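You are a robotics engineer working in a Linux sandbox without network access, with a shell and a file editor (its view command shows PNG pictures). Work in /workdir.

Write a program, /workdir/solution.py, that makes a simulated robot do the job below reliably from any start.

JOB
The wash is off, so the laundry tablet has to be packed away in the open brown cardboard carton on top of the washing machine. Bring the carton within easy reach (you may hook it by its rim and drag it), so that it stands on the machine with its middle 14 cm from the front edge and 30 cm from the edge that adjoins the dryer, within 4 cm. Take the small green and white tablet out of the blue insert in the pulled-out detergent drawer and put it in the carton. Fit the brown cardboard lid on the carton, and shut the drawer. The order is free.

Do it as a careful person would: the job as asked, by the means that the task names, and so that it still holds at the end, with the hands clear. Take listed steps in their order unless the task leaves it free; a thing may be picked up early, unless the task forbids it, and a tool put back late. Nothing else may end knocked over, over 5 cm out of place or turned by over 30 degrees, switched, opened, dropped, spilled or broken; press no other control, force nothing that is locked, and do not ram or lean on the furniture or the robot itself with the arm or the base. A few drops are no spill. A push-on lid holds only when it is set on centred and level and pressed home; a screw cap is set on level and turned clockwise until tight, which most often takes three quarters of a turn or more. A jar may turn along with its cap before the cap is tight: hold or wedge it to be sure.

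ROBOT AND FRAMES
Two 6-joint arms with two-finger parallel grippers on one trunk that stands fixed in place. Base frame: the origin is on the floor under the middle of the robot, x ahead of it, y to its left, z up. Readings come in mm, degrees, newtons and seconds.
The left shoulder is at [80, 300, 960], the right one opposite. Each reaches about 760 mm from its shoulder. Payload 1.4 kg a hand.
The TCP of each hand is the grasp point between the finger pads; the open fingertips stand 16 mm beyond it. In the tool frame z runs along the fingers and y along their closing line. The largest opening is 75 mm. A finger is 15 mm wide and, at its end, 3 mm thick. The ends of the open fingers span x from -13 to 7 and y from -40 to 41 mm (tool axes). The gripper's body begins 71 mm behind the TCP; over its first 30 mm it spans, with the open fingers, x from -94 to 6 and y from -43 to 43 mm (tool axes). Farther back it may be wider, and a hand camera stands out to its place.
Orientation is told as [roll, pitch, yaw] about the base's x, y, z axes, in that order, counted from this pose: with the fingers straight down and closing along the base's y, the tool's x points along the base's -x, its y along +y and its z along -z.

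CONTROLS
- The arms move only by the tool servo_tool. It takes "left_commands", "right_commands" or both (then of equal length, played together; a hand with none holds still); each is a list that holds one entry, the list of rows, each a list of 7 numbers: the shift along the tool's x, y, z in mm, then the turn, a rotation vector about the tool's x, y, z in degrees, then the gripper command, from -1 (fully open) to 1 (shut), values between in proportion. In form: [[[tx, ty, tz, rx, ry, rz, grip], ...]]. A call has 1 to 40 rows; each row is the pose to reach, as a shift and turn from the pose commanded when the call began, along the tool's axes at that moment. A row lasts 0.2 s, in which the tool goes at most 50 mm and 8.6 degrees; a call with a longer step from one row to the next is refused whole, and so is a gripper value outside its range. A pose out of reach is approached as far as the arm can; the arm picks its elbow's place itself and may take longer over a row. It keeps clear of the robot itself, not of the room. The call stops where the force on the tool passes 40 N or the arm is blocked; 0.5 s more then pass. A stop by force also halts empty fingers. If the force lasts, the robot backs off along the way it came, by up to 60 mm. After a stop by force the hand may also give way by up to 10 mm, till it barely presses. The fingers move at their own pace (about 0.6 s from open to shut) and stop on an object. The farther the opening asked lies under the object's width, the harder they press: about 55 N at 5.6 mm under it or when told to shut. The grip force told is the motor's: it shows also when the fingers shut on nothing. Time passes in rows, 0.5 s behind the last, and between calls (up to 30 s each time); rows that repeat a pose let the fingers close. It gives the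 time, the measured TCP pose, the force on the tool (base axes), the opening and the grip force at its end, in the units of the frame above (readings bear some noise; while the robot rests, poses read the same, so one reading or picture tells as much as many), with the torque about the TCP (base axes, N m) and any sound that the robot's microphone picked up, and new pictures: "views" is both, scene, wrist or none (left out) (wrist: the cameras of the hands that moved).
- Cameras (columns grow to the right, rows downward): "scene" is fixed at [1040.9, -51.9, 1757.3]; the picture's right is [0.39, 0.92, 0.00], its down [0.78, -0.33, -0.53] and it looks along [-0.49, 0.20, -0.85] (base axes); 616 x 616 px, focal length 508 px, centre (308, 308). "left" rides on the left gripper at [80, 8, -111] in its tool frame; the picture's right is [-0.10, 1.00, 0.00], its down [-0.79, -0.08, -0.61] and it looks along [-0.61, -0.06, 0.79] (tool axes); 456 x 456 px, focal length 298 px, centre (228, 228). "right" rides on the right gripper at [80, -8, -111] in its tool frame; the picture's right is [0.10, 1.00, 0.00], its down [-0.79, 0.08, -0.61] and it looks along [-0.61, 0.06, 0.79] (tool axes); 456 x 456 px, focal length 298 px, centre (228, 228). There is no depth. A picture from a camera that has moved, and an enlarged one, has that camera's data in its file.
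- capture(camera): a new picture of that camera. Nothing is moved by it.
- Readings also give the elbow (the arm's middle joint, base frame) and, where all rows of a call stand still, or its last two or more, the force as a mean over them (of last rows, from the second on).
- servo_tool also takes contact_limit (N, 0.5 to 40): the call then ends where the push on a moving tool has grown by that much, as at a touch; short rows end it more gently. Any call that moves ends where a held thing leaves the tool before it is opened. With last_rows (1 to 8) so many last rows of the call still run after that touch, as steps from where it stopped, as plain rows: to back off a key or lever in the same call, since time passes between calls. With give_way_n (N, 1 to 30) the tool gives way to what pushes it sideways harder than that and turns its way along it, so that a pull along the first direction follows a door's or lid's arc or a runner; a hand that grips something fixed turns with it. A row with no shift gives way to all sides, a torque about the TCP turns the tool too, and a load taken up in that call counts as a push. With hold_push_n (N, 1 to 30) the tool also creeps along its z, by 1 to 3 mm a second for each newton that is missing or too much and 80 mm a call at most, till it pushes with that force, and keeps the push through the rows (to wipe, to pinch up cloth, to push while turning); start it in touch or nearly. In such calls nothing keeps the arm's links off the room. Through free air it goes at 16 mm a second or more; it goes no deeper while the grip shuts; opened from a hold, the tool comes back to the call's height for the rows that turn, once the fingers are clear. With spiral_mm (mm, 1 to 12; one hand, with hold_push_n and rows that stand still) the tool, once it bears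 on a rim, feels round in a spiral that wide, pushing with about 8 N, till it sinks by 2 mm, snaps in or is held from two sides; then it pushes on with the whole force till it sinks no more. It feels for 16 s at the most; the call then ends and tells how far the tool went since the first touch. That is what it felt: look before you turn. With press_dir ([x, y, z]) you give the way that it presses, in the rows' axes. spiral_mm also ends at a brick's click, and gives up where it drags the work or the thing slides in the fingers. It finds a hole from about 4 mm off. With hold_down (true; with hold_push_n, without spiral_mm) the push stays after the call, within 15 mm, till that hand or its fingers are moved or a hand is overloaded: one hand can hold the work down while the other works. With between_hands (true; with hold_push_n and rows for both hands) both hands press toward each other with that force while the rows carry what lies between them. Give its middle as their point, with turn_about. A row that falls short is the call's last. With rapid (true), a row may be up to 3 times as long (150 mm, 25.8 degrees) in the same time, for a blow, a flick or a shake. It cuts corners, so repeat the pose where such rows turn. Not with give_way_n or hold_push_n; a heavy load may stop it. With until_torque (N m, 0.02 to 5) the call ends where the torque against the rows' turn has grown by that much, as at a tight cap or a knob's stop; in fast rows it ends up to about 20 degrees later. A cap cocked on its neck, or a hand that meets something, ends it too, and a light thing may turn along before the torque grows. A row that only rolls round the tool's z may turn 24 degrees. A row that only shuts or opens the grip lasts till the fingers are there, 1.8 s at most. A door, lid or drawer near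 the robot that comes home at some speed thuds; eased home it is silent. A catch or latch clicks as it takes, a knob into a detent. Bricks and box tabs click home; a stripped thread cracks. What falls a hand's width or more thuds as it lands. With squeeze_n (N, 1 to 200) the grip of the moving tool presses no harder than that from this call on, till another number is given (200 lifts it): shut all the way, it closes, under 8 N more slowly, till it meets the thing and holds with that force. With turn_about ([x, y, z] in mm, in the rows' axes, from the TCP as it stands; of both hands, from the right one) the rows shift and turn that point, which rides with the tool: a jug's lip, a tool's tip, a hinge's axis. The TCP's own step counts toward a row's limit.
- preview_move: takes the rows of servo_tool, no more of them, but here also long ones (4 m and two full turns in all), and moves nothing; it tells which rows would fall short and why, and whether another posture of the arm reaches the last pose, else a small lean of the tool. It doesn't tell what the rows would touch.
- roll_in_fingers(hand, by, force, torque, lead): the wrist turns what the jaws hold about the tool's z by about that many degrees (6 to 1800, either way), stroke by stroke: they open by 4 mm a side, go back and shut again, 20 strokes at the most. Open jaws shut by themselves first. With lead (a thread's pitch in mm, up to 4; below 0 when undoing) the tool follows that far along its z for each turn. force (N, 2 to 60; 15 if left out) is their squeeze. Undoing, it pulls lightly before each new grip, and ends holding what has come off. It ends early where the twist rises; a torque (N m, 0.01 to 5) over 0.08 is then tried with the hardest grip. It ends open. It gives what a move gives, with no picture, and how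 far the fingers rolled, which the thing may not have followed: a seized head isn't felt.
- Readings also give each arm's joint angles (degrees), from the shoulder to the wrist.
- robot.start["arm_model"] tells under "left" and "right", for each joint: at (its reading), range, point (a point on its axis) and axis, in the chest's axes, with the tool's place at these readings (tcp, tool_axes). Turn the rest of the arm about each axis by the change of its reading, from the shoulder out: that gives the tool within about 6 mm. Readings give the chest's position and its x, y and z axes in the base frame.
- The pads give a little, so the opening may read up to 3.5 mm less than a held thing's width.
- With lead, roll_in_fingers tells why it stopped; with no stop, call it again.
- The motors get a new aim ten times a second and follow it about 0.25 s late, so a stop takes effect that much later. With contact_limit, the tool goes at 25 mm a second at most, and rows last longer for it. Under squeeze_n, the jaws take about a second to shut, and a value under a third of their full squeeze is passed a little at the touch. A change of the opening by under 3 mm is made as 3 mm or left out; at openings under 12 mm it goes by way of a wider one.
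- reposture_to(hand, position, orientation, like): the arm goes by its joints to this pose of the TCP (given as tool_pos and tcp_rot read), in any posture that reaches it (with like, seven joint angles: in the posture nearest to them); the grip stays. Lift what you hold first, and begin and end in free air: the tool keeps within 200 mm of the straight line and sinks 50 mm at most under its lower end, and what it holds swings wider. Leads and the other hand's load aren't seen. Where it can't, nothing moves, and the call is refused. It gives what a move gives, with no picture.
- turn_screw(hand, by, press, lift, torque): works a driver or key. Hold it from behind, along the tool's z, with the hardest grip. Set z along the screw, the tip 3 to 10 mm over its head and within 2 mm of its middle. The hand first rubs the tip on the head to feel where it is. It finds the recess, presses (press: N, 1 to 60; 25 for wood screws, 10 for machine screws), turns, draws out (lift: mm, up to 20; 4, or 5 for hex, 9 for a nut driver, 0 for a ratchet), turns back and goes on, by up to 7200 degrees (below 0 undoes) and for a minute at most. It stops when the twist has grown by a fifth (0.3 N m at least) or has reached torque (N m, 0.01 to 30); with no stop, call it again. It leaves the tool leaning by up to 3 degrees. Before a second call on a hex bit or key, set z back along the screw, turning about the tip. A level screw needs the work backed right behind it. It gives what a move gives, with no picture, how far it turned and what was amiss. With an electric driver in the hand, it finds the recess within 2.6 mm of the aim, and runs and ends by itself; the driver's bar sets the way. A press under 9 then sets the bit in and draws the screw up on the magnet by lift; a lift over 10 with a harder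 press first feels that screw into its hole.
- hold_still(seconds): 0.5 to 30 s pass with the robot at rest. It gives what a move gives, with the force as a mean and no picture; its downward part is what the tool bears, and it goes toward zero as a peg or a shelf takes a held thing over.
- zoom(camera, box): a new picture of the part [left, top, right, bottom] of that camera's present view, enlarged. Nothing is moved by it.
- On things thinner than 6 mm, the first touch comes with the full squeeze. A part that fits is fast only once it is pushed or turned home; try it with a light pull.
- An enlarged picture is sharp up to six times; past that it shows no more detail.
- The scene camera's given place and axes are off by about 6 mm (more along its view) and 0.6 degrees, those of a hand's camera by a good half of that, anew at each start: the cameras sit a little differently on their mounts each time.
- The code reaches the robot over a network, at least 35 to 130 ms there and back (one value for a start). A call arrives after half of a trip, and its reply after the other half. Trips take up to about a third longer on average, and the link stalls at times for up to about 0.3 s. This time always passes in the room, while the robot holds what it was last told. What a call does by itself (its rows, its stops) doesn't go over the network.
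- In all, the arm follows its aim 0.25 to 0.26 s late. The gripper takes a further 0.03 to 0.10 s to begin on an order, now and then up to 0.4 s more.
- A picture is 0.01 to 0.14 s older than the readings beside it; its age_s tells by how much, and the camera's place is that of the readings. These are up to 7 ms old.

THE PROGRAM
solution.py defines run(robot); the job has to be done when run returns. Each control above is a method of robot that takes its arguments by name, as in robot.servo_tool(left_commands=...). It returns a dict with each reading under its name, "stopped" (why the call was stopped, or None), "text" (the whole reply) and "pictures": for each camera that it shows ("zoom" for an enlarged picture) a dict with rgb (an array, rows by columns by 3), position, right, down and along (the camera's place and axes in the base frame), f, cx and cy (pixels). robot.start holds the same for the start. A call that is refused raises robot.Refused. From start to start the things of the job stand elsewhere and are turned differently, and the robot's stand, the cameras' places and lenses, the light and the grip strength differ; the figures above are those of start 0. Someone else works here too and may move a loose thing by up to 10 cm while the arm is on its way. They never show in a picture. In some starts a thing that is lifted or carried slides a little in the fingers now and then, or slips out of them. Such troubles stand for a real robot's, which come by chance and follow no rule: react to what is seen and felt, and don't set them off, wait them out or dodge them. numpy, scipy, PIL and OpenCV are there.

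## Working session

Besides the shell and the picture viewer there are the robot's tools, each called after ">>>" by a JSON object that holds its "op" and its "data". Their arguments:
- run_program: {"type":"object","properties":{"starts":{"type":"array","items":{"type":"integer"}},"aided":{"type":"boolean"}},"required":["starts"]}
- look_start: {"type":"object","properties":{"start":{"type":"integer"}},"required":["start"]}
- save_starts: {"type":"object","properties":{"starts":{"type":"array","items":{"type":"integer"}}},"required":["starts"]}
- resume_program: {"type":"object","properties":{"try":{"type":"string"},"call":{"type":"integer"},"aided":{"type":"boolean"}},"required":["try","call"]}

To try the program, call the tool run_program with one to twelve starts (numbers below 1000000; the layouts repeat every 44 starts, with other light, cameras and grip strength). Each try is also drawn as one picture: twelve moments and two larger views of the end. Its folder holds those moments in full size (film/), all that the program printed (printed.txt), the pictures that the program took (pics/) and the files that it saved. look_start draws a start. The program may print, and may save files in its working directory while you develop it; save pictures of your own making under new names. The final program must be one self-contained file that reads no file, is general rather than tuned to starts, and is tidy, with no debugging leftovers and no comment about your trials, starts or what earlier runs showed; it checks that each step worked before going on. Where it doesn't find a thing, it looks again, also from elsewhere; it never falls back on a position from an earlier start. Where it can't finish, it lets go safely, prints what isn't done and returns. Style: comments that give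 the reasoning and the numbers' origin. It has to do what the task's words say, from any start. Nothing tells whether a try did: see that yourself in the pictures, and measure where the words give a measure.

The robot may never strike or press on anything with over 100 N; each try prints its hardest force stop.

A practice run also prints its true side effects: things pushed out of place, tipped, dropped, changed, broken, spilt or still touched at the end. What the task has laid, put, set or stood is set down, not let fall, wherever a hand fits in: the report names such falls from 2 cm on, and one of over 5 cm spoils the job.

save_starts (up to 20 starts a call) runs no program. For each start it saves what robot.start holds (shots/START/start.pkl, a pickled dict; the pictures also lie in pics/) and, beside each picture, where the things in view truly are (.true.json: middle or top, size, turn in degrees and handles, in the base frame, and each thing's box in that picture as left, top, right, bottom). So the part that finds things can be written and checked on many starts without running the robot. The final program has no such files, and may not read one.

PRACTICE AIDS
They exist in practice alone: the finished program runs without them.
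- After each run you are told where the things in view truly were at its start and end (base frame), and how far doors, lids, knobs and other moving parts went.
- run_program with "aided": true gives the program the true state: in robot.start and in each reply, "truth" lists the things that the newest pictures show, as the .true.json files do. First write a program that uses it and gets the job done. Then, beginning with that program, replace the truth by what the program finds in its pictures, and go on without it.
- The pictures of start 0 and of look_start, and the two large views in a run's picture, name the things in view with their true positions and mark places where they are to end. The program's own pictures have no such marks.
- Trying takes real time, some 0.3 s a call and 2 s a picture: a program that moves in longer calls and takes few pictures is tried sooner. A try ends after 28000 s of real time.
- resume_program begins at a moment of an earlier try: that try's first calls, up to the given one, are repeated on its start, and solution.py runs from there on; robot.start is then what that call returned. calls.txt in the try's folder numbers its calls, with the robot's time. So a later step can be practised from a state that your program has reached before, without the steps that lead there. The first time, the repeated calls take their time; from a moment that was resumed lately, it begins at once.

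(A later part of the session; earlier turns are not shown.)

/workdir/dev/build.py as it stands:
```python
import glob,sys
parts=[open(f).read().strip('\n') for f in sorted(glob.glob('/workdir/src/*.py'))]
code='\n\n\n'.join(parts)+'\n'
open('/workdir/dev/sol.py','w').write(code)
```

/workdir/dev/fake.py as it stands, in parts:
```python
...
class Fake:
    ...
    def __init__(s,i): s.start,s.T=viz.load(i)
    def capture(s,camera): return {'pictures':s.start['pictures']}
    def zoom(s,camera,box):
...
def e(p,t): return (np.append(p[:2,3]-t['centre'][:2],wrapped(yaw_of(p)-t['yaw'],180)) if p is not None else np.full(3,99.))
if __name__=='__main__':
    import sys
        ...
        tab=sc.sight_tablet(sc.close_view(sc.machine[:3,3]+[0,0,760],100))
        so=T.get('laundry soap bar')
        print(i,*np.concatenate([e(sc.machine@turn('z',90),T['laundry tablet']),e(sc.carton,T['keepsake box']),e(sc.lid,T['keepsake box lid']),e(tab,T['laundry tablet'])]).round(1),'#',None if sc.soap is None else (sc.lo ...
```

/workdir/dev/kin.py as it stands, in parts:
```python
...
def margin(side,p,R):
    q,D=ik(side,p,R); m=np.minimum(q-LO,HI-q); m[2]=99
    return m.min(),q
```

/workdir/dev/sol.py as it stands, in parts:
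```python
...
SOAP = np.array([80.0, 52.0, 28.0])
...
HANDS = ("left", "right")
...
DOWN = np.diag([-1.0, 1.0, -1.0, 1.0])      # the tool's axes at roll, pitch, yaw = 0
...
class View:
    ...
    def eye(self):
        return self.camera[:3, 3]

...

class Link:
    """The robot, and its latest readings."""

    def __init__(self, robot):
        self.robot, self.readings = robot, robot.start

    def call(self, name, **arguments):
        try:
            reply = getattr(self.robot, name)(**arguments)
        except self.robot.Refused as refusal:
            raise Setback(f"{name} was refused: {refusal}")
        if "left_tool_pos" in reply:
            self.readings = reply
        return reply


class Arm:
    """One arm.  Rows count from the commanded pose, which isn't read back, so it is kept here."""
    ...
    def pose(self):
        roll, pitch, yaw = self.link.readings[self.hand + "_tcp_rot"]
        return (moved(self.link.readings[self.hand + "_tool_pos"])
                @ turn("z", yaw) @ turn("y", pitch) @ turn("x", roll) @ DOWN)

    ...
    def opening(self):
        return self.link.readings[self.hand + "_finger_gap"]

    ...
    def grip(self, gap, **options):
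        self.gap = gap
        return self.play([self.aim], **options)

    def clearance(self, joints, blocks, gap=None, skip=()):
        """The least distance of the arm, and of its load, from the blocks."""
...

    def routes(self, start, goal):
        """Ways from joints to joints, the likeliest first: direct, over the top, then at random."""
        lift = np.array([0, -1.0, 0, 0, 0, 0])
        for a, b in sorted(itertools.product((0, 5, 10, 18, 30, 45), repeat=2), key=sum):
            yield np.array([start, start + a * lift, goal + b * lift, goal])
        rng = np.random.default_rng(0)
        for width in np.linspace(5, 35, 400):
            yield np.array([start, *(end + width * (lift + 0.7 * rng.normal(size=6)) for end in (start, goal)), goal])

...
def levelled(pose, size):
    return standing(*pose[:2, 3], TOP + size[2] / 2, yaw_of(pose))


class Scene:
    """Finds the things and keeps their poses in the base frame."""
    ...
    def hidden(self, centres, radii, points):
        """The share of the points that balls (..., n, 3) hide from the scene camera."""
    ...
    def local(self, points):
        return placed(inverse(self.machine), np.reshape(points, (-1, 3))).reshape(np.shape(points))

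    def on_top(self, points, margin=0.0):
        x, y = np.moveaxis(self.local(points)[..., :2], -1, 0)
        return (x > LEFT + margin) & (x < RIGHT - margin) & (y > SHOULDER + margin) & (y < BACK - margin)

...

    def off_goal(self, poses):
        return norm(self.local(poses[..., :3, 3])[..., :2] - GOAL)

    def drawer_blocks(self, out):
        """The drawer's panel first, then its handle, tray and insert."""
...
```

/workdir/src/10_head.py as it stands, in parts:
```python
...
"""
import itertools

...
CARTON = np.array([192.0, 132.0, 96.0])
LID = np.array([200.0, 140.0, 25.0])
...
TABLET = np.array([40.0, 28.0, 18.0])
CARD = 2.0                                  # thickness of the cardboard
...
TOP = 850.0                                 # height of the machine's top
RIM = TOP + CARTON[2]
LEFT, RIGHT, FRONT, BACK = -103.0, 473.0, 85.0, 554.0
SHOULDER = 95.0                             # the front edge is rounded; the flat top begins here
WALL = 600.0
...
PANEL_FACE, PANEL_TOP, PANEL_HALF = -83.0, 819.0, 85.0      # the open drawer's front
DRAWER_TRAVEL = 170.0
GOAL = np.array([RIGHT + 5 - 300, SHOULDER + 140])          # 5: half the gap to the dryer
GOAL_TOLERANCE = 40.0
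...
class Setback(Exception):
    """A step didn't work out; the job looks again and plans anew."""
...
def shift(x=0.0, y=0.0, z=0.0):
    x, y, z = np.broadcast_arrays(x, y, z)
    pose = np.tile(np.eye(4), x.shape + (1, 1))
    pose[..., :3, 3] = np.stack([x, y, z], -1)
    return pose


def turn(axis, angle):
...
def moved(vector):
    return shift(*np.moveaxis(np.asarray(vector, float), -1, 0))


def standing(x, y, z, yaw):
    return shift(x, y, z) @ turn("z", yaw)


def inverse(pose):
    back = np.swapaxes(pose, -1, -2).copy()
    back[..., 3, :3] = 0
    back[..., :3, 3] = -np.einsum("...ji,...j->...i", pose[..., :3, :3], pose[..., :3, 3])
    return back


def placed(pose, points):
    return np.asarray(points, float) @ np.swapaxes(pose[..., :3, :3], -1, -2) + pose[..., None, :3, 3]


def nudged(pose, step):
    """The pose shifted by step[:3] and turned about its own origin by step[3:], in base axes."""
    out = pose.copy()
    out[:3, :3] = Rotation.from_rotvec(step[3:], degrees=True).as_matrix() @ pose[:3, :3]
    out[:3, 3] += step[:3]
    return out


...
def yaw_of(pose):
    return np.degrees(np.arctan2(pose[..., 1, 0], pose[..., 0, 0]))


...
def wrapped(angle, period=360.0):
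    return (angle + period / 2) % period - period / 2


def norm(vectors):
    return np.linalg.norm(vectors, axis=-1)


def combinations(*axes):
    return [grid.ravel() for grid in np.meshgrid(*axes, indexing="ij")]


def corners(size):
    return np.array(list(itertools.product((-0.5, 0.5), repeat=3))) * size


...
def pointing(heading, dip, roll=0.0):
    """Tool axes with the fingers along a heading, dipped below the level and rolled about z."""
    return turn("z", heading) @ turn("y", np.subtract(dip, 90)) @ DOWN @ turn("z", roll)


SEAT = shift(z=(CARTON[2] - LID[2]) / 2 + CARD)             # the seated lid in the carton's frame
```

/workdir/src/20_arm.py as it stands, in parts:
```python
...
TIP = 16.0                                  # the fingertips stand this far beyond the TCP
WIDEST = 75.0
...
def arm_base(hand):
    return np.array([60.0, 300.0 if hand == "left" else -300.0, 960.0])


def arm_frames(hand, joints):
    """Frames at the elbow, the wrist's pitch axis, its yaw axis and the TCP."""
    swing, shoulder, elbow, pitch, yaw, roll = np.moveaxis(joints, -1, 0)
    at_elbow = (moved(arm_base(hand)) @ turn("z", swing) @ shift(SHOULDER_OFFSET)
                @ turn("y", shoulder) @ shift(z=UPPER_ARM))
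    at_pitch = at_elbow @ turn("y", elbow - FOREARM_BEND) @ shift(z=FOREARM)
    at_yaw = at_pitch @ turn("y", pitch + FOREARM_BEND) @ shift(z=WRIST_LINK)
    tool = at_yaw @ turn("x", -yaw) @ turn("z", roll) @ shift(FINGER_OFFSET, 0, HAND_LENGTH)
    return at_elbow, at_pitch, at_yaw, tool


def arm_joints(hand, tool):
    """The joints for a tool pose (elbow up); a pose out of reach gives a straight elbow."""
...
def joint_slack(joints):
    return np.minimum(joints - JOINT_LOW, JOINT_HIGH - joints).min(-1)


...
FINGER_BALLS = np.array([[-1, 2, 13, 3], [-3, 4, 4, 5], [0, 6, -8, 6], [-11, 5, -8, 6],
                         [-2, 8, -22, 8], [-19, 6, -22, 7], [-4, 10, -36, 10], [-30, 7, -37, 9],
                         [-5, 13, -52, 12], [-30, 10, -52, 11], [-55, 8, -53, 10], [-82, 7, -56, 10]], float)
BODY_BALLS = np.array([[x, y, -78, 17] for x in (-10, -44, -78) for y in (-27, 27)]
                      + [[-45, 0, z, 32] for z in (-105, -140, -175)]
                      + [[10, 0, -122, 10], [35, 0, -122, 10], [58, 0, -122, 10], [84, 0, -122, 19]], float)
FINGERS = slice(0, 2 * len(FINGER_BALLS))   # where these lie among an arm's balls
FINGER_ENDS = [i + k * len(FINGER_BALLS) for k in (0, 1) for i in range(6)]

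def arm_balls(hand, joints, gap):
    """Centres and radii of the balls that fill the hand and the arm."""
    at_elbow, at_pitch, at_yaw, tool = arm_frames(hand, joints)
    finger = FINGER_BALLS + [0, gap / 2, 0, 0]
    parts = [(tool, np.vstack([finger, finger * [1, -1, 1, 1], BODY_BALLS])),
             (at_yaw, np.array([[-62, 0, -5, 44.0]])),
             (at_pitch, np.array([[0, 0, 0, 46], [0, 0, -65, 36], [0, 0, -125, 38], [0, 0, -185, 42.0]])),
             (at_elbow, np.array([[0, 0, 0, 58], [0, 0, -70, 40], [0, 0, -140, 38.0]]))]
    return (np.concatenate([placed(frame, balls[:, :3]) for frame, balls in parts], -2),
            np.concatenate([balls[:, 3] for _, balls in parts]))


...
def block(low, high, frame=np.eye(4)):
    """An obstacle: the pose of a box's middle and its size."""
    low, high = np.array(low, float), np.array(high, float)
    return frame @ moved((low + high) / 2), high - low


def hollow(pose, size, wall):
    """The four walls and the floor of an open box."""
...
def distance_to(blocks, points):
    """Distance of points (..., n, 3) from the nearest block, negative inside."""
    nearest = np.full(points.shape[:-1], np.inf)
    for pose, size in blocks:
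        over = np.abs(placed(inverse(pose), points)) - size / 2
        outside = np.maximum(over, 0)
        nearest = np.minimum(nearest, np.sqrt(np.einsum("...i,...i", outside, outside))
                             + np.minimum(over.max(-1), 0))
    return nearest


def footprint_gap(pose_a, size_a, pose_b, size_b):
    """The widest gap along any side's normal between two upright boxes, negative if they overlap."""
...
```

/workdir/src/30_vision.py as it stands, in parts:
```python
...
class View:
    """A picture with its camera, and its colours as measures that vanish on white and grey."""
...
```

View /workdir/start0/pics/000_scene.png

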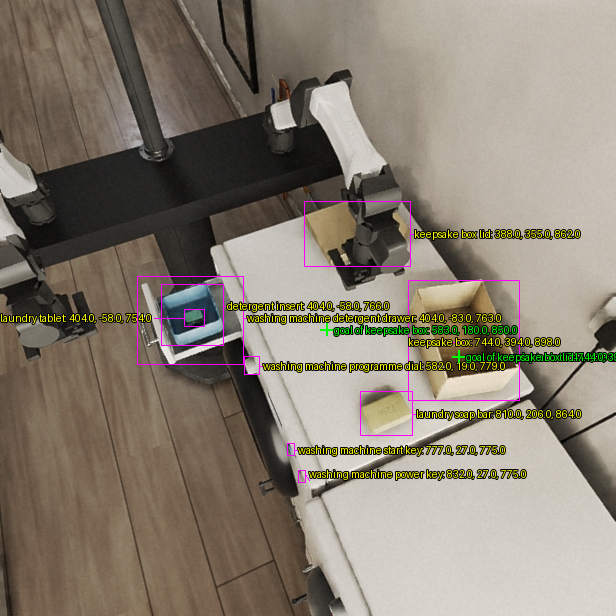

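```bash
cd /workdir && python3 - <<'EOF'
import re
def sub(f,a,b):
    s=open(f).read(); assert a in s,(f,a); open(f,'w').write(s.replace(a,b))
sub('src/10_head.py','SHOULDER = 95.0 ','SHOULDER = 98.0 ')
sub('src/10_head.py','GOAL = np.array([RIGHT + 5 - 300, SHOULDER + 140])          # 5: half the gap to the dryer','GOAL = np.array([RIGHT + 6 - 300, SHOULDER + 140])          # 6: that edge is rounded too')
sub('src/20_arm.py','''def arm_balls(hand, joints, gap):
    """Centres and radii of the balls that fill the hand and the arm."""
    at_elbow, at_pitch, at_yaw, tool = arm_frames(hand, joints)
    finger = FINGER_BALLS + [0, gap / 2, 0, 0]
    parts = [(tool, np.vstack([finger, finger * [1, -1, 1, 1], BODY_BALLS])),
''','''def hand_balls(gap):
    finger = FINGER_BALLS + [0, gap / 2, 0, 0]
    return np.vstack([finger, finger * [1, -1, 1, 1], BODY_BALLS])


def arm_balls(hand, joints, gap):
    """Centres and radii of the balls that fill the hand and the arm."""
    at_elbow, at_pitch, at_yaw, tool = arm_frames(hand, joints)
    parts = [(tool, hand_balls(gap)),
''')
sub('src/20_arm.py','''        over = np.abs(placed(inverse(pose), points)) - size / 2
        outside = np.maximum(over, 0)
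        nearest = np.minimum(nearest, np.sqrt(np.einsum("...i,...i", outside, outside))
                             + np.minimum(over.max(-1), 0))
    return nearest
''','''        over = np.abs(np.float32(inverse(pose)[:3]) @ flat) - np.float32(size[:, None] / 2)
        distance = np.sqrt((np.maximum(over, 0) ** 2).sum(0)) + np.minimum(over.max(0), 0)
        nearest = np.minimum(nearest, distance)
    return nearest.reshape(points.shape[:-1])


def hand_room(tools, blocks, gap, skip=()):
    """The least distance of the hand alone from the blocks."""
    balls = np.delete(hand_balls(gap), list(skip), 0)
    return (distance_to(blocks, placed(tools, balls[:, :3])) - balls[:, 3]).min(-1)
''')
sub('src/20_arm.py','''    nearest = np.full(points.shape[:-1], np.inf)
''','''    flat = np.ascontiguousarray(np.insert(np.float32(points).reshape(-1, 3), 3, 1, 1).T)
    nearest = np.full(flat.shape[1], np.inf, np.float32)
''')
sub('src/20_arm.py','FINGERS = slice(0, 2 * len(FINGER_BALLS))   # where these lie among an arm\'s balls','FINGERS = range(2 * len(FINGER_BALLS))      # where these lie among an arm\'s balls')
sub('src/20_arm.py','''def arm_frames(hand, joints):''','''def bearing(hand, point):
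    away = point - arm_base(hand)
    return np.degrees(np.arctan2(away[..., 1], away[..., 0]))


def arm_frames(hand, joints):''')
sub('src/40_motion.py','''    def routes(self''','''    def rate(self, paths, blocks, gap, spare, slack=0.0, skip=()):
        """A cost for each path (..., poses, 4, 4): 0 if it is roomy, infinite if it can't be run.

        It needs spare mm to all blocks and slack degrees to all joint limits.
        """
        joints = arm_joints(self.hand, paths)
        free = joint_slack(joints).min(-1) - slack
        able = (free > 0) & (np.abs(np.diff(joints, axis=-2)).max((-2, -1), initial=0) < 70)
        cost = np.where(able, tight(free, 20), np.inf)
        if blocks and able.any():
            cost[able] += tight(self.clearance(joints[able], blocks, gap, skip).min(-1) - spare, 15)
        return cost

    def routes(self''')
sub('src/40_motion.py','''class Link:''','''def tight(margin, roomy):
    """The cost of a margin: 0 from roomy on, 10 at none, infinite below."""
    return np.where(margin >= 0, 10 * np.maximum(1 - margin / roomy, 0) ** 2, np.inf)


class Link:''')
sub('src/50_scene.py','''    def off_goal(self''','''    def way(self, start, end, size, other):
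        """Poses that take a box over the top past another and the soap, straight or in a bow."""
        run = np.linspace(0, 1, 11)
        step = end[:3, 3] - start[:3, 3]
        aside = np.cross([0, 0, 1], step) / max(norm(step), 1)
        yaws = yaw_of(start) + run * wrapped(yaw_of(end) - yaw_of(start))
        for bow in (0, 35, -35, 70, -70, 120, -120):
            spots = start[:3, 3] + np.outer(run, step) + np.outer(4 * bow * run * (1 - run), aside)
            poses = standing(*spots.T, yaws)
            margins = [WALL - 10 - self.local(placed(poses, corners(size)))[..., 1].max(-1)]
            margins += [footprint_gap(poses, size, *box) - spare
                        for box, spare in ((other, 10), (self.soap, 18)) if box is not None]
            if all((margin >= min(0, margin[0] - 2)).all() for margin in margins):
                footing = self.footing(poses, size)
                if footing.min() >= min(30, footing[0] - 2, footing[-1] - 2):
                    return poses
        return None

    def off_goal(self''')
EOF
cat > src/60_plan.py <<'EOF'
# ---------------------------------------------------------------- planning

# A plan for one hand: its cost, the arm, and the tool's poses in their order.
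Plan = namedtuple("Plan", "cost arm poses")
NO_PLAN = Plan(np.inf, None, None)

WALL_GAP = 50.0                             # opening round the carton's wall: 24 mm a side
LID_BITE = 19.0                             # how far the fingertips reach in under and over the lid
NEAR_GOAL = 22.0                            # leaves 18 of the 40 mm for the errors of measuring


def cheapest(arm, paths, cost):
    if not cost.size:
        return NO_PLAN
    best = np.unravel_index(np.argmin(cost), cost.shape)
    return Plan(cost[best], arm, paths[best])


def best_of(plans):
    return min(plans, key=lambda plan: plan.cost, default=NO_PLAN)


def tip_at(spots, axes, inset=0.0):
    """Tool poses that put the point inset mm behind the fingertips on the spots."""
    return moved(spots) @ axes @ shift(z=inset - TIP)


def wall_grasps():
    """Pinches of the carton's walls in its frame, the pads 10 mm under the rim, and their costs."""
    side, along, slant, roll = combinations((0, 90, 180, 270), np.linspace(-1, 1, 7), np.arange(30, 151, 10), (0, 180))
    length, width = (np.where(side % 180, CARTON[1 - i], CARTON[i]) / 2 for i in (0, 1))
    grasps = (turn("z", side) @ shift(along * (length - 24), width - CARD / 2, CARTON[2] / 2 - 8)
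              @ pointing(0, slant, roll))
    paths = np.stack([shift(z=45) @ grasps, grasps], 1)
    room = hand_room(paths, hollow(np.eye(4), CARTON, CARD), WALL_GAP).min(-1)
    cost = tight(room - 7, 10) + 2 * along ** 2 + np.abs(slant - 90) / 25
    return grasps[np.isfinite(cost)], cost[np.isfinite(cost)]


def hanging(out, side, rise, lean, lift, pull):
    """The lid in the carton's frame, hung over the corner opposite to the ways out and side.

    From its seat it is raised by lift at that corner, by rise more toward out and by lean more
    toward side, and it is drawn by pull along both.
    """
    corner = (LID[2] / 2 - CARD) * np.array([0, 0, 1]) - (out + side) * CARTON / 2
    slope = (out * np.asarray(rise)[..., None] + side * lean) / CARTON
    tilt = turn("x", np.degrees(np.arcsin(slope[..., 1]))) @ turn("y", -np.degrees(np.arcsin(slope[..., 0])))
    return SEAT @ moved(corner + (out + side) * pull + [0, 0, lift]) @ tilt @ moved(-corner)


def lid_fitting(out, side, rise):
    """The lid's poses (..., 4, 4, 4) in the carton's frame while it is put on.

    It comes down 10 mm beyond the far corner, is drawn back till both far skirts have pulled the
    carton square, and is levelled crosswise while the pull goes on.  Only the held side is then
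    still up, by enough for the lower finger to clear the rim.
    """
    least = np.maximum(rise - 10, 25)
    return np.stack([hanging(out, side, least, 25, 42, -10), hanging(out, side, least, 25, 6, -10),
                     hanging(out, side, least, 25, 6, 3), hanging(out, side, rise, 0, 3, 9)], -3)


def lid_grasps():
    """Pinches of the lid's edge in its frame: the grasps, the lid's poses for putting it on, costs."""
    edge, along, slant, roll = combinations((0, 90, 180, 270), (-1, -0.75, -0.45, -0.15, 0.15, 0.45, 0.75, 1),
                                            np.arange(-45, 46, 15), (-90, 90))
    depth, length = (np.where(edge % 180, LID[1 - i], LID[i]) / 2 for i in (0, 1))
    frame = turn("z", edge)
    grasps = frame @ shift(depth, along * (length - 14)) @ pointing(180 + slant, 0, roll) @ shift(z=LID_BITE - TIP)
    out, side = frame[:, :3, 0], frame[:, :3, 1] * np.sign(along)[:, None]
    rises = np.arange(30, 50, 2.0)
    room = hand_room(lid_fitting(out, side, rises[:, None])[..., -1, :, :] @ grasps,
                     hollow(np.eye(4), CARTON, CARD), LID[2])
    rise = rises[np.argmax(room >= 3, 0)]
    cost = (tight(room.max(0) - 3, 1) + tight(hand_room(grasps, [(np.eye(4), LID)], LID[2], FINGERS) - 12, 10)
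            + (slant / 20) ** 2 + 4 * along ** 2 + (rise - 30) / 3)
    good = np.isfinite(cost)
    return grasps[good], lid_fitting(out, side, rise)[good], cost[good]


class Planner:
    """Searches hand poses and places for the things.  It moves nothing."""

    def __init__(self, scene, arms):
        self.scene, self.arms = scene, list(arms.values())
        self.wall_grasps, self.lid_grasps = wall_grasps(), lid_grasps()

    def on_machine(self, x, y, height, yaw):
        """Upright poses at places in the machine's frame; the yaw counts in the base frame."""
        x, y = np.broadcast_arrays(x, y)
        return standing(*placed(self.scene.machine, np.stack([x, y, 0 * x + height], -1)).T, yaw)

    def rest(self, arm):
        """Folded poses clear of the work, those first that hide the least of it from the camera."""
        scene = self.scene
        swing, shoulder, elbow = combinations(np.arange(-100, 101, 20.0), (-50, -30, -10), (105, 130))
        joints = np.stack([swing, shoulder, elbow, 0 * swing + 70, 0 * swing, 0 * swing], -1)
        x, y, z = combinations(np.linspace(LEFT - 40, RIGHT - 40, 9), np.linspace(-40, BACK - 20, 9), (TOP - 40, RIM))
        work = placed(scene.machine, np.stack([x, y, z], -1))
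        centres, radii = arm_balls(arm.hand, joints, WIDEST)
        apart = (norm(centres[:, :, None] - work) - radii[:, None]).min((1, 2))
        cost = (200 * scene.hidden(centres, radii, work) + np.abs(swing) / 25 + tight(apart, 200)
                + tight(arm.clearance(joints, scene.blocks(arm), WIDEST) - 25, 30))
        return arm_frames(arm.hand, joints[np.argsort(cost)[:np.isfinite(cost).sum()]])[3]

    # -- sliding and dragging

    def slide(self, way, size):
        """A shut fingertip on top of a box that is to go a way: its poses from pressing to lifting."""
        scene = self.scene
        x, y = combinations(np.linspace(-1, 1, 5) * (size[0] / 2 - 22), np.linspace(-1, 1, 5) * (size[1] / 2 - 20))
        borne = np.array([scene.footing(way[[0, len(way) // 2, -1]], size, load).min() for load in zip(x, y)])
        spot, aside, dip, roll = combinations(np.flatnonzero(borne > 15), (-25, 0, 25), (78, 65, 52, 40, 28), (0, 90, -90))
        spots = np.swapaxes(placed(way, np.stack([x, y, 0 * x + size[2] / 2], -1)[spot]), 0, 1)
        cost = (np.hypot(x, y)[spot] / 12 + tight(borne[spot] - 15, 25) + ((78 - dip) / 14) ** 2
                + np.abs(aside) / 25 + np.abs(roll) / 45)
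        plans = []
        for arm in self.arms:
            axes = pointing(bearing(arm.hand, spots[:, len(way) // 2]) + aside, dip, roll)
            touch = tip_at(spots, axes[:, None])
            paths = np.concatenate([shift(z=30) @ touch[:, :1], touch, shift(z=30) @ touch[:, -1:]], 1)
            level = way[0, 2, 3] + size[2] / 2
            plane = block((-3000, -3000, 0), (3000, 3000, level))
            above = hand_room(touch[:, 0], [plane], 0, FINGER_ENDS)
            blocks = scene.blocks(arm, lid=False, carton=level < RIM)
            plans.append(cheapest(arm, paths, cost + tight(above - 4, 10)
                                  + arm.rate(paths[:, ::2], blocks, 0, 12, skip=FINGER_ENDS)))
        return best_of(plans)

    def drag(self, way):
        """A pinch of the carton's wall that takes it a way: its poses from above it to above it."""
        grasps, cost = self.wall_grasps
        held = way @ grasps[:, None]
        paths = np.concatenate([shift(z=45) @ held[:, :1], held, shift(z=45) @ held[:, -1:]], 1)
        return best_of(cheapest(arm, paths, cost + arm.rate(paths[:, ::2], self.scene.blocks(arm, carton=False),
                                                            WALL_GAP, 12)) for arm in self.arms)

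    # -- the tablet

    def pick_tablet(self, arm):
        """Above the tablet and round it, the tips 2 mm over the floor; also gives the opening."""
        scene = self.scene
        way, skew, dip, lean = combinations((0, 90, 180, 270), (-24, -12, 0, 12, 24), np.arange(42, 125, 8), (-12, 0, 12))
        grasps = scene.tablet @ pointing(way + skew, dip) @ turn("x", lean) @ shift(z=7 - TIP)
        paths = np.stack([shift(z=35) @ grasps @ shift(z=-30), shift(z=12) @ grasps @ shift(z=-12), grasps], 1)
        cost = (skew / 12) ** 2 + (lean / 6) ** 2 + ((dip - 90) / 20) ** 2
        floor = scene.tablet[2, 3] - TABLET[2] / 2
        # The floor that the tablet lies on is meant to be neared, so the blocks end below it.
        blocks = [(pose @ shift(z=-12) if abs(pose[2, 3] + size[2] / 2 - floor) < 4 else pose, size)
                  for pose, size in scene.blocks(arm)]
        options = []
        for width, chosen, extra in ((TABLET[1], way % 180 == 0, 0), (TABLET[0], way % 180 == 90, 3)):
            rating = arm.rate(paths[chosen], blocks, width + 28, 5)
            options.append((cheapest(arm, paths[chosen], cost[chosen] + extra + rating), width))
        return min(options, key=lambda option: option[0].cost)

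    def put_tablet(self, arm, carton, gap, margin=0.0):
        """From above the rim down to the carton's floor."""
        x, y, aside, dip, roll, flatter = combinations(
            np.linspace(-56, 56, 5), (-24, 0, 24), (-25, 0, 25), (54, 62, 72, 84), (0, 45, -45, 90, -90), (0, 1))
        spots = placed(carton, np.stack([x, y, 0 * x + CARD + 14 - CARTON[2] / 2], -1))
        heading = bearing(arm.hand, spots) + aside
        up = np.array([1, 0.65, 0.35, 0])[:, None]
        paths = np.swapaxes(moved(spots) @ turn("z", heading) @ shift(-35 * flatter * up, 0, 118 * up)
                            @ pointing(0, dip - 14 * flatter * up, roll) @ shift(z=7 - TIP), 0, 1)
        cost = arm.rate(paths, [], gap, 0, margin) + np.hypot(x, y) / 30 + np.abs(roll) / 45 + flatter
        able = np.isfinite(cost)
        paths, cost = paths[able], cost[able]
        cost += tight(hand_room(paths, hollow(carton, CARTON, CARD)[:4], gap).min(-1) - 8 - margin, 15)
        paths, cost = paths[np.argsort(cost)[:40]], np.sort(cost)[:40]
        blocks = self.scene.blocks(arm, carton=False)
        return cheapest(arm, paths, cost + arm.rate(paths, blocks, gap, 10, skip=FINGER_ENDS))

    def packing_way(self, pickers):
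        """A way for the carton to a place near its goal where the tablet can be set down in it."""
        scene = self.scene
        x, y, twist = combinations(GOAL[0] + np.arange(-200, 161, 40), GOAL[1] + np.arange(-40, 241, 40),
                                   (0, -30, 30, -60, 60))
        places = self.on_machine(x, y, TOP + CARTON[2] / 2, yaw_of(scene.carton) + twist)
        reach = np.min([norm(places[:, :2, 3] - arm_base(arm.hand)[:2]) for arm, _ in pickers], 0)
        cost = (np.minimum(scene.off_goal(places), 60) / 6 + scene.off_goal(places) / 60 + np.abs(twist) / 15
                + norm(places[:, :2, 3] - scene.carton[:2, 3]) / 60 + tight(640 - reach, 90)
                + tight(scene.footing(places, CARTON) - 50, 12)
                + tight(footprint_gap(places, CARTON, scene.lid, LID) - 15, 15))
        for i in np.argsort(cost)[:min(80, np.isfinite(cost).sum())]:
            way = scene.way(scene.carton, places[i], CARTON, (scene.lid, LID))
            if (way is not None and any(self.put_tablet(arm, places[i], gap, 4).cost < 25 for arm, gap in pickers)
                    and np.isfinite(self.drag(way[:6]).cost)):
                return way
        return None

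    def clearing_way(self):
        """A way for the lid to the machine's front left, where it leaves the carton room."""
        scene = self.scene
        x, y = combinations(np.arange(-60, 41, 20.0), np.arange(170, 300, 20.0))
        places = self.on_machine(x, y, TOP + LID[2] / 2, yaw_of(scene.lid))
        cost = x / 4 + y / 8 + tight(scene.footing(places, LID) - 35, 20)
        for i in np.argsort(cost)[:np.isfinite(cost).sum()]:
            way = scene.way(scene.lid, places[i], LID, (scene.carton, CARTON))
            if way is not None and np.isfinite(self.slide(way[:6], LID).cost):
                return way
        return None

    # -- the drawer

    def push_drawer(self):
        """A shut fingertip on the panel, beside or over the handle: before it, on it, and home."""
        scene = self.scene
        spot, aside, dip, roll = combinations(range(3), np.arange(-70, 71, 10), np.arange(0, 71, 10), np.arange(-90, 91, 30))
        x, z = np.array([(-64, 790), (0, 801), (64, 790)])[spot].T
        axes = pointing(90 + aside, dip, roll)
        home = scene.machine @ tip_at(np.stack([x, 0 * x + PANEL_FACE + DRAWER_TRAVEL, z], -1), axes)
        back = np.array([scene.drawer_out + 30, scene.drawer_out, scene.drawer_out / 2, 0])
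        paths = moved(-back[:, None] * scene.machine[:3, 1]) @ home[:, None]
        # A push across the fingers bends the soft wrist, so they should point along the runners.
        cost = 40 * (1 - axes[:, 1, 2]) + np.abs(x) / 40 + np.abs(roll) / 90
        cost += tight(hand_room(home, scene.drawer_blocks(0)[1:], 0) - 3, 8)
        cost += tight(hand_room(home, scene.blocks(self.arms[0], drawer=False)[:1], 0, FINGER_ENDS) - 6, 15)
        paths, cost = paths[np.isfinite(cost)], cost[np.isfinite(cost)]
        return best_of(cheapest(arm, paths, cost + arm.rate(paths, scene.blocks(arm, drawer=False), 0, 6, skip=FINGER_ENDS))
                       for arm in self.arms)

    # -- the lid

    def lid_picks(self, arm, lids, margin):
        """For each place of the lid and each grasp: the poses before it, on it and lifted, and a cost."""
        grasps, _, cost = self.lid_grasps
        dips = np.array([3.0, 12.0])
        level = lids[:, None] @ grasps
        tools = moved(level[..., :3, 3] + [0, 0, 3])[:, :, None] @ pointing(
            np.degrees(np.arctan2(level[..., 1, 2], level[..., 0, 2]))[..., None], dips,
            -90 * np.sign(grasps[:, 2, 1])[:, None] * ROLL_SIGN)
        paths = np.stack([tools @ shift(z=-45), tools, shift(z=45) @ tools], -3)
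        rating = np.full(tools.shape[:3], np.inf)
        over = ~self.scene.on_top((tools @ shift(z=TIP))[..., :3, 3], -8)
        rating[over] = arm.rate(paths[over], self.scene.blocks(arm, lid=False, carton=False), 62, 3 + margin, margin)
        rating += dips / 4
        best = np.argmin(rating, -1)
        return np.take_along_axis(paths, best[..., None, None, None, None], 2)[:, :, 0], rating.min(-1) + cost

    def lid_plans(self):
        """Where lid and carton should stand for one grasp to take the lid up and put it on.

        Yields the pick and the two places, the cheapest first; a place is None where the thing
        can stay.  Places yet to be reached get wider margins, since they are reached only roughly.
        """
        scene = self.scene
        grasps, fittings, _ = self.lid_grasps
        x, y = np.hstack([combinations(np.arange(-50, 151, 20.0), np.arange(124, 185, 10.0)),
                          combinations(np.arange(-77, -20, 10.0), np.arange(190, 460, 30.0))])
        lids = self.on_machine(x, y, TOP + LID[2] / 2, yaw_of(scene.lid))
        lids = np.concatenate([[scene.lid], lids[scene.footing(lids, LID) >= 23]])
        lid_cost = 20 + norm(lids[:, :2, 3] - scene.lid[:2, 3]) / 60 + tight(scene.footing(lids, LID) - 21, 20)
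        lid_cost[0] = 0
        ring = [(0, 0)] + [(r * np.cos(a), r * np.sin(a)) for r in (15, 70) for a in np.radians(np.arange(0, 360, 60))]
        spot, twist = combinations(range(len(ring)), np.arange(-90, 90, 15.0))
        cartons = self.on_machine(*(GOAL + np.array(ring)[spot]).T, TOP + CARTON[2] / 2, yaw_of(scene.carton) + twist)
        cartons = np.concatenate([[scene.carton], cartons])
        off = scene.off_goal(cartons)
        carton_cost = (np.append(0, 20 + np.abs(twist) / 8) + off / 4 + 45 * (off > NEAR_GOAL)
                       + tight(scene.footing(cartons, CARTON) - 40, 10))
        apart = footprint_gap(lids[:, None], LID, cartons, CARTON) - 12
        apart[0, 0] += 8
        base = lid_cost[:, None] + carton_cost + tight(apart, 10)

        options = []
        for arm in self.arms:
            picks, pick_cost = (np.concatenate(parts) for parts in
                                zip(self.lid_picks(arm, lids[:1], 0), self.lid_picks(arm, lids[1:], 4)))
            useful = np.argsort(pick_cost.min(0))[:min(70, np.isfinite(pick_cost).any(0).sum())]
            if not len(useful):
                continue
            ends = fittings[useful][:, [0, -1]] @ grasps[useful, None]
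            paths = cartons[:, None, None, None] @ turn("z", np.array([0, 180]))[:, None, None] @ ends[:, None]
            slack = np.append(0, np.full(len(cartons) - 1, 6))[:, None, None]
            fit_cost = arm.rate(paths, [], 0, 0, slack).min(-1)
            total = pick_cost[:, None, useful] + fit_cost
            for i, j in np.argwhere(np.isfinite(base + total.min(-1))):
                g = useful[np.argmin(total[i, j])]
                options.append((Plan(base[i, j] + total[i, j].min(), arm, picks[i, g]), g, i, j))
        for pick, g, i, j in sorted(options, key=lambda option: option[0].cost):
            yield pick, g, lids[i] if i else None, cartons[j] if j else None
EOF
sed -i 's/^import itertools$/import itertools\nfrom collections import namedtuple/' src/10_head.py
python3 dev/build.py && cd dev && python3 -c "
from sol import *
print(pointing(0,0,90).round(2)); print(pointing(0,0,-90).round(2))
import time; t=time.time(); g,c=wall_grasps(); print(len(g),time.time()-t)
g,f,c=lid_grasps(); print(len(g),time.time()-t,np.sort(c).round(1)[::20])
"
```

```text
[[-0.  0.  1.  0.]
 [ 1.  0.  0.  0.]
 [-0.  1. -0.  0.]
 [ 0.  0.  0.  1.]]
[[-0. -0.  1.  0.]
 [-1.  0.  0.  0.]
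 [-0. -1. -0.  0.]
 [ 0.  0.  0.  1.]]
428 0.005951881408691406
396 0.03886151313781738 [ 0.1  0.7  0.8  1.4  1.5  2.2  2.3  2.8  3.1  3.1  4.2  4.5  4.6  4.7
  5.4  6.2  6.2  7.3  9.1 13.1]
```

```bash
cd /workdir && python3 - <<'EOF'
def sub(f,a,b):
    s=open(f).read(); assert a in s,(f,a); open(f,'w').write(s.replace(a,b))
sub('src/60_plan.py','''        level = lids[:, None] @ grasps
        tools = moved(level[..., :3, 3] + [0, 0, 3])[:, :, None] @ pointing(
            np.degrees(np.arctan2(level[..., 1, 2], level[..., 0, 2]))[..., None], dips,
            -90 * np.sign(grasps[:, 2, 1])[:, None] * ROLL_SIGN)
''','''        tools = shift(z=3) @ lids[:, None, None] @ grasps[:, None] @ turn("x", np.outer(grasps[:, 2, 1], dips))
''')
EOF
cat > src/70_job.py <<'EOF'
# ---------------------------------------------------------------- the job

class Job:
    """Looks, picks the step that is due, does it, and looks again, till nothing is left."""

    def __init__(self, robot):
        self.link = Link(robot)
        self.arms = {hand: Arm(self.link, hand) for hand in HANDS}
        self.scene = Scene(self.link, self.arms)
        self.planner = Planner(self.scene, self.arms)
        self.rests = {}
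        self.packed = self.pressed = False

    # -- deciding

    def next_step(self):
        """The step that is due, with its arguments; None when the job is done."""
        scene = self.scene
        if not self.packed:
            return self.packing_step()
        if scene.drawer_out:
            return self.shut_drawer, self.planner.push_drawer()
        if not scene.covered:
            return self.covering_step()
        return self.closing_step()

    def as_far_as_can(self, way, plan_for):
        """A plan for the whole way, else for its first part; the rest follows with a new grip."""
        for end in (len(way), 8, 6, 4):
            plan = plan_for(way[:end])
            if np.isfinite(plan.cost):
                return plan, way[:end]
        return None

    def carton_step(self, way):
        found = None if way is None else self.as_far_as_can(way, self.planner.drag)
        return found and (self.drag_carton, *found)

    def lid_step(self, way):
        found = None if way is None else self.as_far_as_can(way, lambda part: self.planner.slide(part, LID))
        return found and (self.slide, *found)

    def packing_step(self):
        scene, planner = self.scene, self.planner
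        picks = [pick for pick in map(planner.pick_tablet, self.arms.values()) if np.isfinite(pick[0].cost)]
        if not picks:
            step = self.lid_step(planner.clearing_way())
        else:
            costs = [plan.cost + planner.put_tablet(plan.arm, scene.carton, width + 16).cost for plan, width in picks]
            if min(costs) < np.inf:
                return (self.pack_tablet, *picks[np.argmin(costs)])
            step = (self.carton_step(planner.packing_way([(plan.arm, width + 16) for plan, width in picks]))
                    or self.lid_step(planner.clearing_way()))
        if not step:
            raise Setback("no way is found to bring tablet and carton together")
        return step

    def covering_step(self):
        scene = self.scene
        for pick, grasp, lid, carton in itertools.islice(self.planner.lid_plans(), 150):
            if lid is None and carton is None:
                return self.put_lid_on, pick, grasp
            # One of the two goes first, past the other where it stands, and the other after it.
            step = None
            if carton is None or scene.way(scene.carton, carton, CARTON, (scene.lid if lid is None else lid, LID)) is not None:
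                if lid is None:
                    step = self.carton_step(scene.way(scene.carton, carton, CARTON, (scene.lid, LID)))
                else:
                    step = self.lid_step(scene.way(scene.lid, lid, LID, (scene.carton, CARTON)))
            if not step and lid is not None and carton is not None and scene.way(scene.lid, lid, LID, (carton, CARTON)) is not None:
                step = self.carton_step(scene.way(scene.carton, carton, CARTON, (scene.lid, LID)))
            if step:
                return step
        raise Setback("no way is found to put the lid on")

    def closing_step(self):
        return None
EOF
cat > dev/plansim.py <<'EOF'
"ideal execution of the plans on the true layout"
import sys,time
from fake import *
def setup(i):
    r=Fake(i); j=Job(r); sc=j.scene; T=r.T
    t=T['laundry tablet']; sc.machine=standing(*t['centre'][:2],0,t['yaw']+90)
    P=lambda n:standing(*T[n]['centre'],T[n]['yaw'])
    sc.carton=levelled(P('keepsake box'),CARTON); sc.lid=levelled(P('keepsake box lid'),LID); sc.tablet=P('laundry tablet')
    sc.soap=(P('laundry soap bar'),SOAP) if 'laundry soap bar' in T else None
    sc.overview=View(r.start['pictures']['scene']); sc.covered=False
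    j.link.readings=dict(r.start)
    return j
def put(j,arm,pose):
    e=Rotation.from_matrix((pose@inverse(DOWN))[:3,:3]).as_euler('xyz',degrees=True)
    j.link.readings[arm.hand+'_tool_pos']=pose[:3,3]; j.link.readings[arm.hand+'_tcp_rot']=e; arm.aim=pose
def desc(plan,k):
    p=plan.poses[k]; q=arm_joints(plan.arm.hand,p)
    return f"{plan.arm.hand[0]} c{plan.cost:.0f} dip{np.degrees(np.arcsin(-p[2,2])):.0f} q{q[3:].round().astype(int).tolist()}"
def where(sc,p): return f"({sc.local(p[:3,3])[0]:.0f},{sc.local(p[:3,3])[1]:.0f},{wrapped(yaw_of(p)-yaw_of(sc.machine),180):.0f})"
def sim(i,noise=1):
    rng=np.random.default_rng(i); j=setup(i); sc=j.scene; out=[]; t0=time.time()
    for n in ('drag_carton','slide','pack_tablet','shut_drawer','put_lid_on'): setattr(j,n,n)
    for a in j.arms.values(): put(j,a,j.planner.rest(a)[0])
    out.append(f"carton{where(sc,sc.carton)} lid{where(sc,sc.lid)} M{sc.machine[:2,3].round()}")
    def rough(p): return nudged(p,noise*rng.normal(size=6)*[3,3,0,0,0,2.5])
    for k in range(14):
        try: name,*a=j.next_step()
        except Setback as s: out.append('FAIL '+str(s)); break
        if name=='drag_carton': sc.carton=rough(a[1][-1]); out.append(f"drag {len(a[1])} {where(sc,a[1][-1])} {desc(a[0],1)}")
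        if name=='slide': sc.lid=rough(a[1][-1]); out.append(f"slide {len(a[1])} {where(sc,a[1][-1])} {desc(a[0],1)}")
        if name=='pack_tablet': j.packed=True; out.append(f"pick w{a[1]} {desc(a[0],-1)} put {desc(j.planner.put_tablet(a[0].arm,sc.carton,a[1]+16),-1)}")
        if name=='shut_drawer':
            sc.drawer_out=0; out.append("drawer "+(desc(a[0],-1)+f" v{(sc.machine[:3,1]@a[0].poses[-1][:3,2]):.2f}" if a[0].arm else 'FAIL'))
        if name=='put_lid_on': out.append(f"LID {desc(a[0],1)} off {sc.off_goal(sc.carton):.0f} G{j.planner.lid_grasps[0][a[1]][:2,3].round()}"); break
    else: out.append('FAIL loop')
    print(i,f"{time.time()-t0:.0f}s",'\n    '.join(out),flush=True)
if __name__=='__main__':
    for i in eval(sys.argv[1]): sim(i)
EOF
python3 dev/build.py && cd dev && export OMP_NUM_THREADS=1 && python3 plansim.py '[0,1,2,5,18,21]'
```

```text
Traceback (most recent call last):
  File "/workdir/dev/plansim.py", line 38, in <module>
    for i in eval(sys.argv[1]): sim(i)
                                ~~~^^^
  File "/workdir/dev/plansim.py", line 27, in sim
    try: name,*a=j.next_step()
                 ~~~~~~~~~~~^^
  File "/workdir/dev/sol.py", line 1290, in next_step
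    return self.covering_step()
           ~~~~~~~~~~~~~~~~~~^^
  File "/workdir/dev/sol.py", line 1326, in covering_step
    for pick, grasp, lid, carton in itertools.islice(self.planner.lid_plans(), 150):
                                    ~~~~~~~~~~~~~~~~^^^^^^^^^^^^^^^^^^^^^^^^^^^^^^^
  File "/workdir/dev/sol.py", line 1256, in lid_plans
    paths = cartons[:, None, None, None] @ turn("z", np.array([0, 180]))[:, None, None] @ ends[:, None]
            ~~~~~~~~~~~~~~~~~~~~~~~~~~~~~~~~~~~~~~~~~~~~~~~~~~~~~~~~~~~~~~~~~~~~~~~~~~~~^~~~~~~~~~~~~~~
ValueError: operands could not be broadcast together with remapped shapes [original->remapped]: (157,2,1,1,4,4)->(157,2,1,1,newaxis,newaxis) (8,1,2,4,4)->(8,1,2,newaxis,newaxis)  and requested shape (4,4)
```

```bash
cd /workdir && wc -l src/*.py dev/sol.py && sed -i 's/turn("z", np.array(\[0, 180\]))\[:, None, None\] @ ends/turn("z", np.array([0, 180]))[:, None] @ ends/' src/60_plan.py && python3 dev/build.py && cd dev && export OMP_NUM_THREADS=1 && python3 plansim.py '[0,1,2,5,18,21]'
```

```text
   135 src/10_head.py
   125 src/20_arm.py
   335 src/30_vision.py
   151 src/40_motion.py
   228 src/50_scene.py
   280 src/60_plan.py
    77 src/70_job.py
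  1343 dev/sol.py
  2674 total
0 2s carton(340,452,-14) lid(-16,413,-89) M[404. -58.]
    drag 11 (179,238,-14) l c3 dip30 q[10, -18, 11]
    pick w28.0 l c21 dip74 q[69, 15, -114] put l c3 dip62 q[35, 0, 0]
    drawer r c6 dip30 q[-12, 49, -42] v0.87
    slide 11 (-30,154,-89) l c0 dip78 q[46, -5, 22]
    drag 11 (179,238,17) l c1 dip60 q[47, -4, 7]
    LID r c6 dip12 q[-62, 53, 74] off 7 G[97.  9.]
1 2s carton(289,335,-84) lid(13,388,-34) M[454.  -8.]
    drag 8 (212,239,-42) l c7 dip30 q[12, -5, 3]
    drag 11 (179,238,-41) l c2 dip40 q[25, -26, 24]
    pick w28.0 l c18 dip74 q[67, 15, -105] put l c6 dip62 q[48, -12, 24]
    drawer r c5 dip20 q[-46, 33, -14] v0.88
    slide 11 (-57,340,-34) l c0 dip78 q[53, -1, 2]
    LID r c5 dip12 q[-48, 0, -90] off 2 G[-39. -67.]
2 3s carton(221,357,-37) lid(-35,415,-75) M[ 554. -108.]
    slide 11 (-40,170,-75) l c1 dip65 q[38, -7, 15]
    slide 11 (-40,170,-72) l c1 dip65 q[44, 0, 0]
    slide 11 (-40,170,-73) l c1 dip65 q[44, 0, 0]
    slide 11 (-40,170,-74) l c1 dip65 q[44, 0, 0]
    slide 11 (-40,170,-73) l c1 dip65 q[44, 0, 0]
    slide 11 (-40,170,-77) l c1 dip65 q[43, 0, 0]
    slide 11 (-40,170,-76) l c1 dip65 q[44, 0, 0]
    slide 11 (-40,170,-72) l c1 dip65 q[44, 0, 0]
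    slide 11 (-40,170,-69) l c1 dip65 q[44, 0, 0]
    slide 11 (-40,170,-66) l c1 dip65 q[43, 0, 0]
    slide 11 (-40,170,-68) l c1 dip65 q[44, 0, 0]
    slide 11 (-40,170,-70) l c1 dip65 q[44, 0, 0]
    slide 11 (-40,170,-70) l c1 dip65 q[44, 0, 0]
    slide 11 (-40,170,-66) l c1 dip65 q[43, 0, 0]
    FAIL loop
5 1s carton(274,482,-6) lid(2,400,-50) M[593.  38.]
    FAIL no way is found to bring tablet and carton together
18 1s carton(256,421,-53) lid(-20,373,84) M[404. 142.]
    drag 11 (179,238,-53) l c2 dip30 q[5, 5, -3]
    pick w28.0 l c14 dip74 q[38, 16, -92] put l c6 dip62 q[40, 12, -24]
    drawer r c2 dip10 q[-52, 33, 23] v0.97
    slide 11 (-77,250,84) l c2 dip78 q[52, -1, 6]
    LID l c15 dip12 q[69, -71, 51] off 4 G[37. 67.]
21 1s carton(354,466,88) lid(78,343,-60) M[468. 315.]
    drag 11 (259,358,-62) l c2 dip30 q[10, -11, 6]
    pick w28.0 l c19 dip74 q[48, 15, -110] put l c9 dip62 q[51, 12, -24]
    drawer r c12 dip0 q[-53, 40, 0] v0.77
    slide 11 (50,134,-60) l c0 dip78 q[50, -3, 15]
    drag 11 (179,238,-64) l c2 dip50 q[32, 6, -7]
    LID l c11 dip12 q[-65, 60, 68] off 7 G[ 40. -67.]
```

```bash
cd /workdir/dev && export OMP_NUM_THREADS=1 && cat > t1.py <<'EOF'
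from plansim import *
for i in (2,5,14,4,13):
    j=setup(i); sc=j.scene; P=j.planner
    for a in j.arms.values(): put(j,a,P.rest(a)[0]); print(a.hand,arm_joints(a.hand,a.pose).round())
    for a in j.arms.values():
        p,w=P.pick_tablet(a); print(i,a.hand,'base',sc.local(arm_base(a.hand)).round(),w,desc(p,-1) if np.isfinite(p.cost) else None)
        for v in (170,200,240,280,360,440):
            print('   v',v,[ (lambda c: f"{c:4.0f}")(min(P.put_tablet(a,P.on_machine(u,v,898,yaw_of(sc.machine)+y),44,4).cost for y in (0,45,90,135))) for u in (-40,0,40,80,120,160,200,240)])
    c=sc.carton; print('drag here',P.drag(c[None]).cost,'slide here',P.slide(sc.lid[None],LID).cost)
EOF
python3 t1.py
```

```text
left [  0. -30. 105.  70.   0.   0.]
right [  0. -30. 105.  70.   0.   0.]
2 left base [-494.  408.  960.] 28.0 NoneTraceback (most recent call last):
  File "/workdir/dev/t1.py", line 8, in <module>
    print('   v',v,[ (lambda c: f"{c:4.0f}")(min(P.put_tablet(a,P.on_machine(u,v,898,yaw_of(sc.machine)+y),44,4).cost for y in (0,45,90,135))) for u in (-40,0,40,80,120,160,200,240)])
                                             ~~~^^^^^^^^^^^^^^^^^^^^^^^^^^^^^^^^^^^^^^^^^^^^^^^^^^^^^^^^^^^^^^^^^^^^^^^^^^^^^^^^^^^^^^^^^^^^^
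  File "/workdir/dev/t1.py", line 8, in <genexpr>
    print('   v',v,[ (lambda c: f"{c:4.0f}")(min(P.put_tablet(a,P.on_machine(u,v,898,yaw_of(sc.machine)+y),44,4).cost for y in (0,45,90,135))) for u in (-40,0,40,80,120,160,200,240)])
                                                 ~~~~~~~~~~~~^^^^^^^^^^^^^^^^^^^^^^^^^^^^^^^^^^^^^^^^^^^^^^^^^^^
  File "/workdir/dev/sol.py", line 1154, in put_tablet
    cost += tight(hand_room(paths, hollow(carton, CARTON, CARD)[:4], gap).min(-1) - 8 - margin, 15)
                  ~~~~~~~~~^^^^^^^^^^^^^^^^^^^^^^^^^^^^^^^^^^^^^^^^^^^^^^
  File "/workdir/dev/sol.py", line 252, in hand_room
    return (distance_to(blocks, placed(tools, balls[:, :3])) - balls[:, 3]).min(-1)
            ~~~~~~~~~~~^^^^^^^^^^^^^^^^^^^^^^^^^^^^^^^^^^^^^
  File "/workdir/dev/sol.py", line 243, in distance_to
    over = np.abs(np.float32(inverse(pose)[:3]) @ flat) - np.float32(size[:, None] / 2)
           ~~~~~~~~~~~~~~~~~~~~~~~~~~~~~~~~~~~~~~~~~~~~~^~~~~~~~~~~~~~~~~~~~~~~~~~~~~~~
ValueError: operands could not be broadcast together with shapes (1,4,178784) (3,1) 
```

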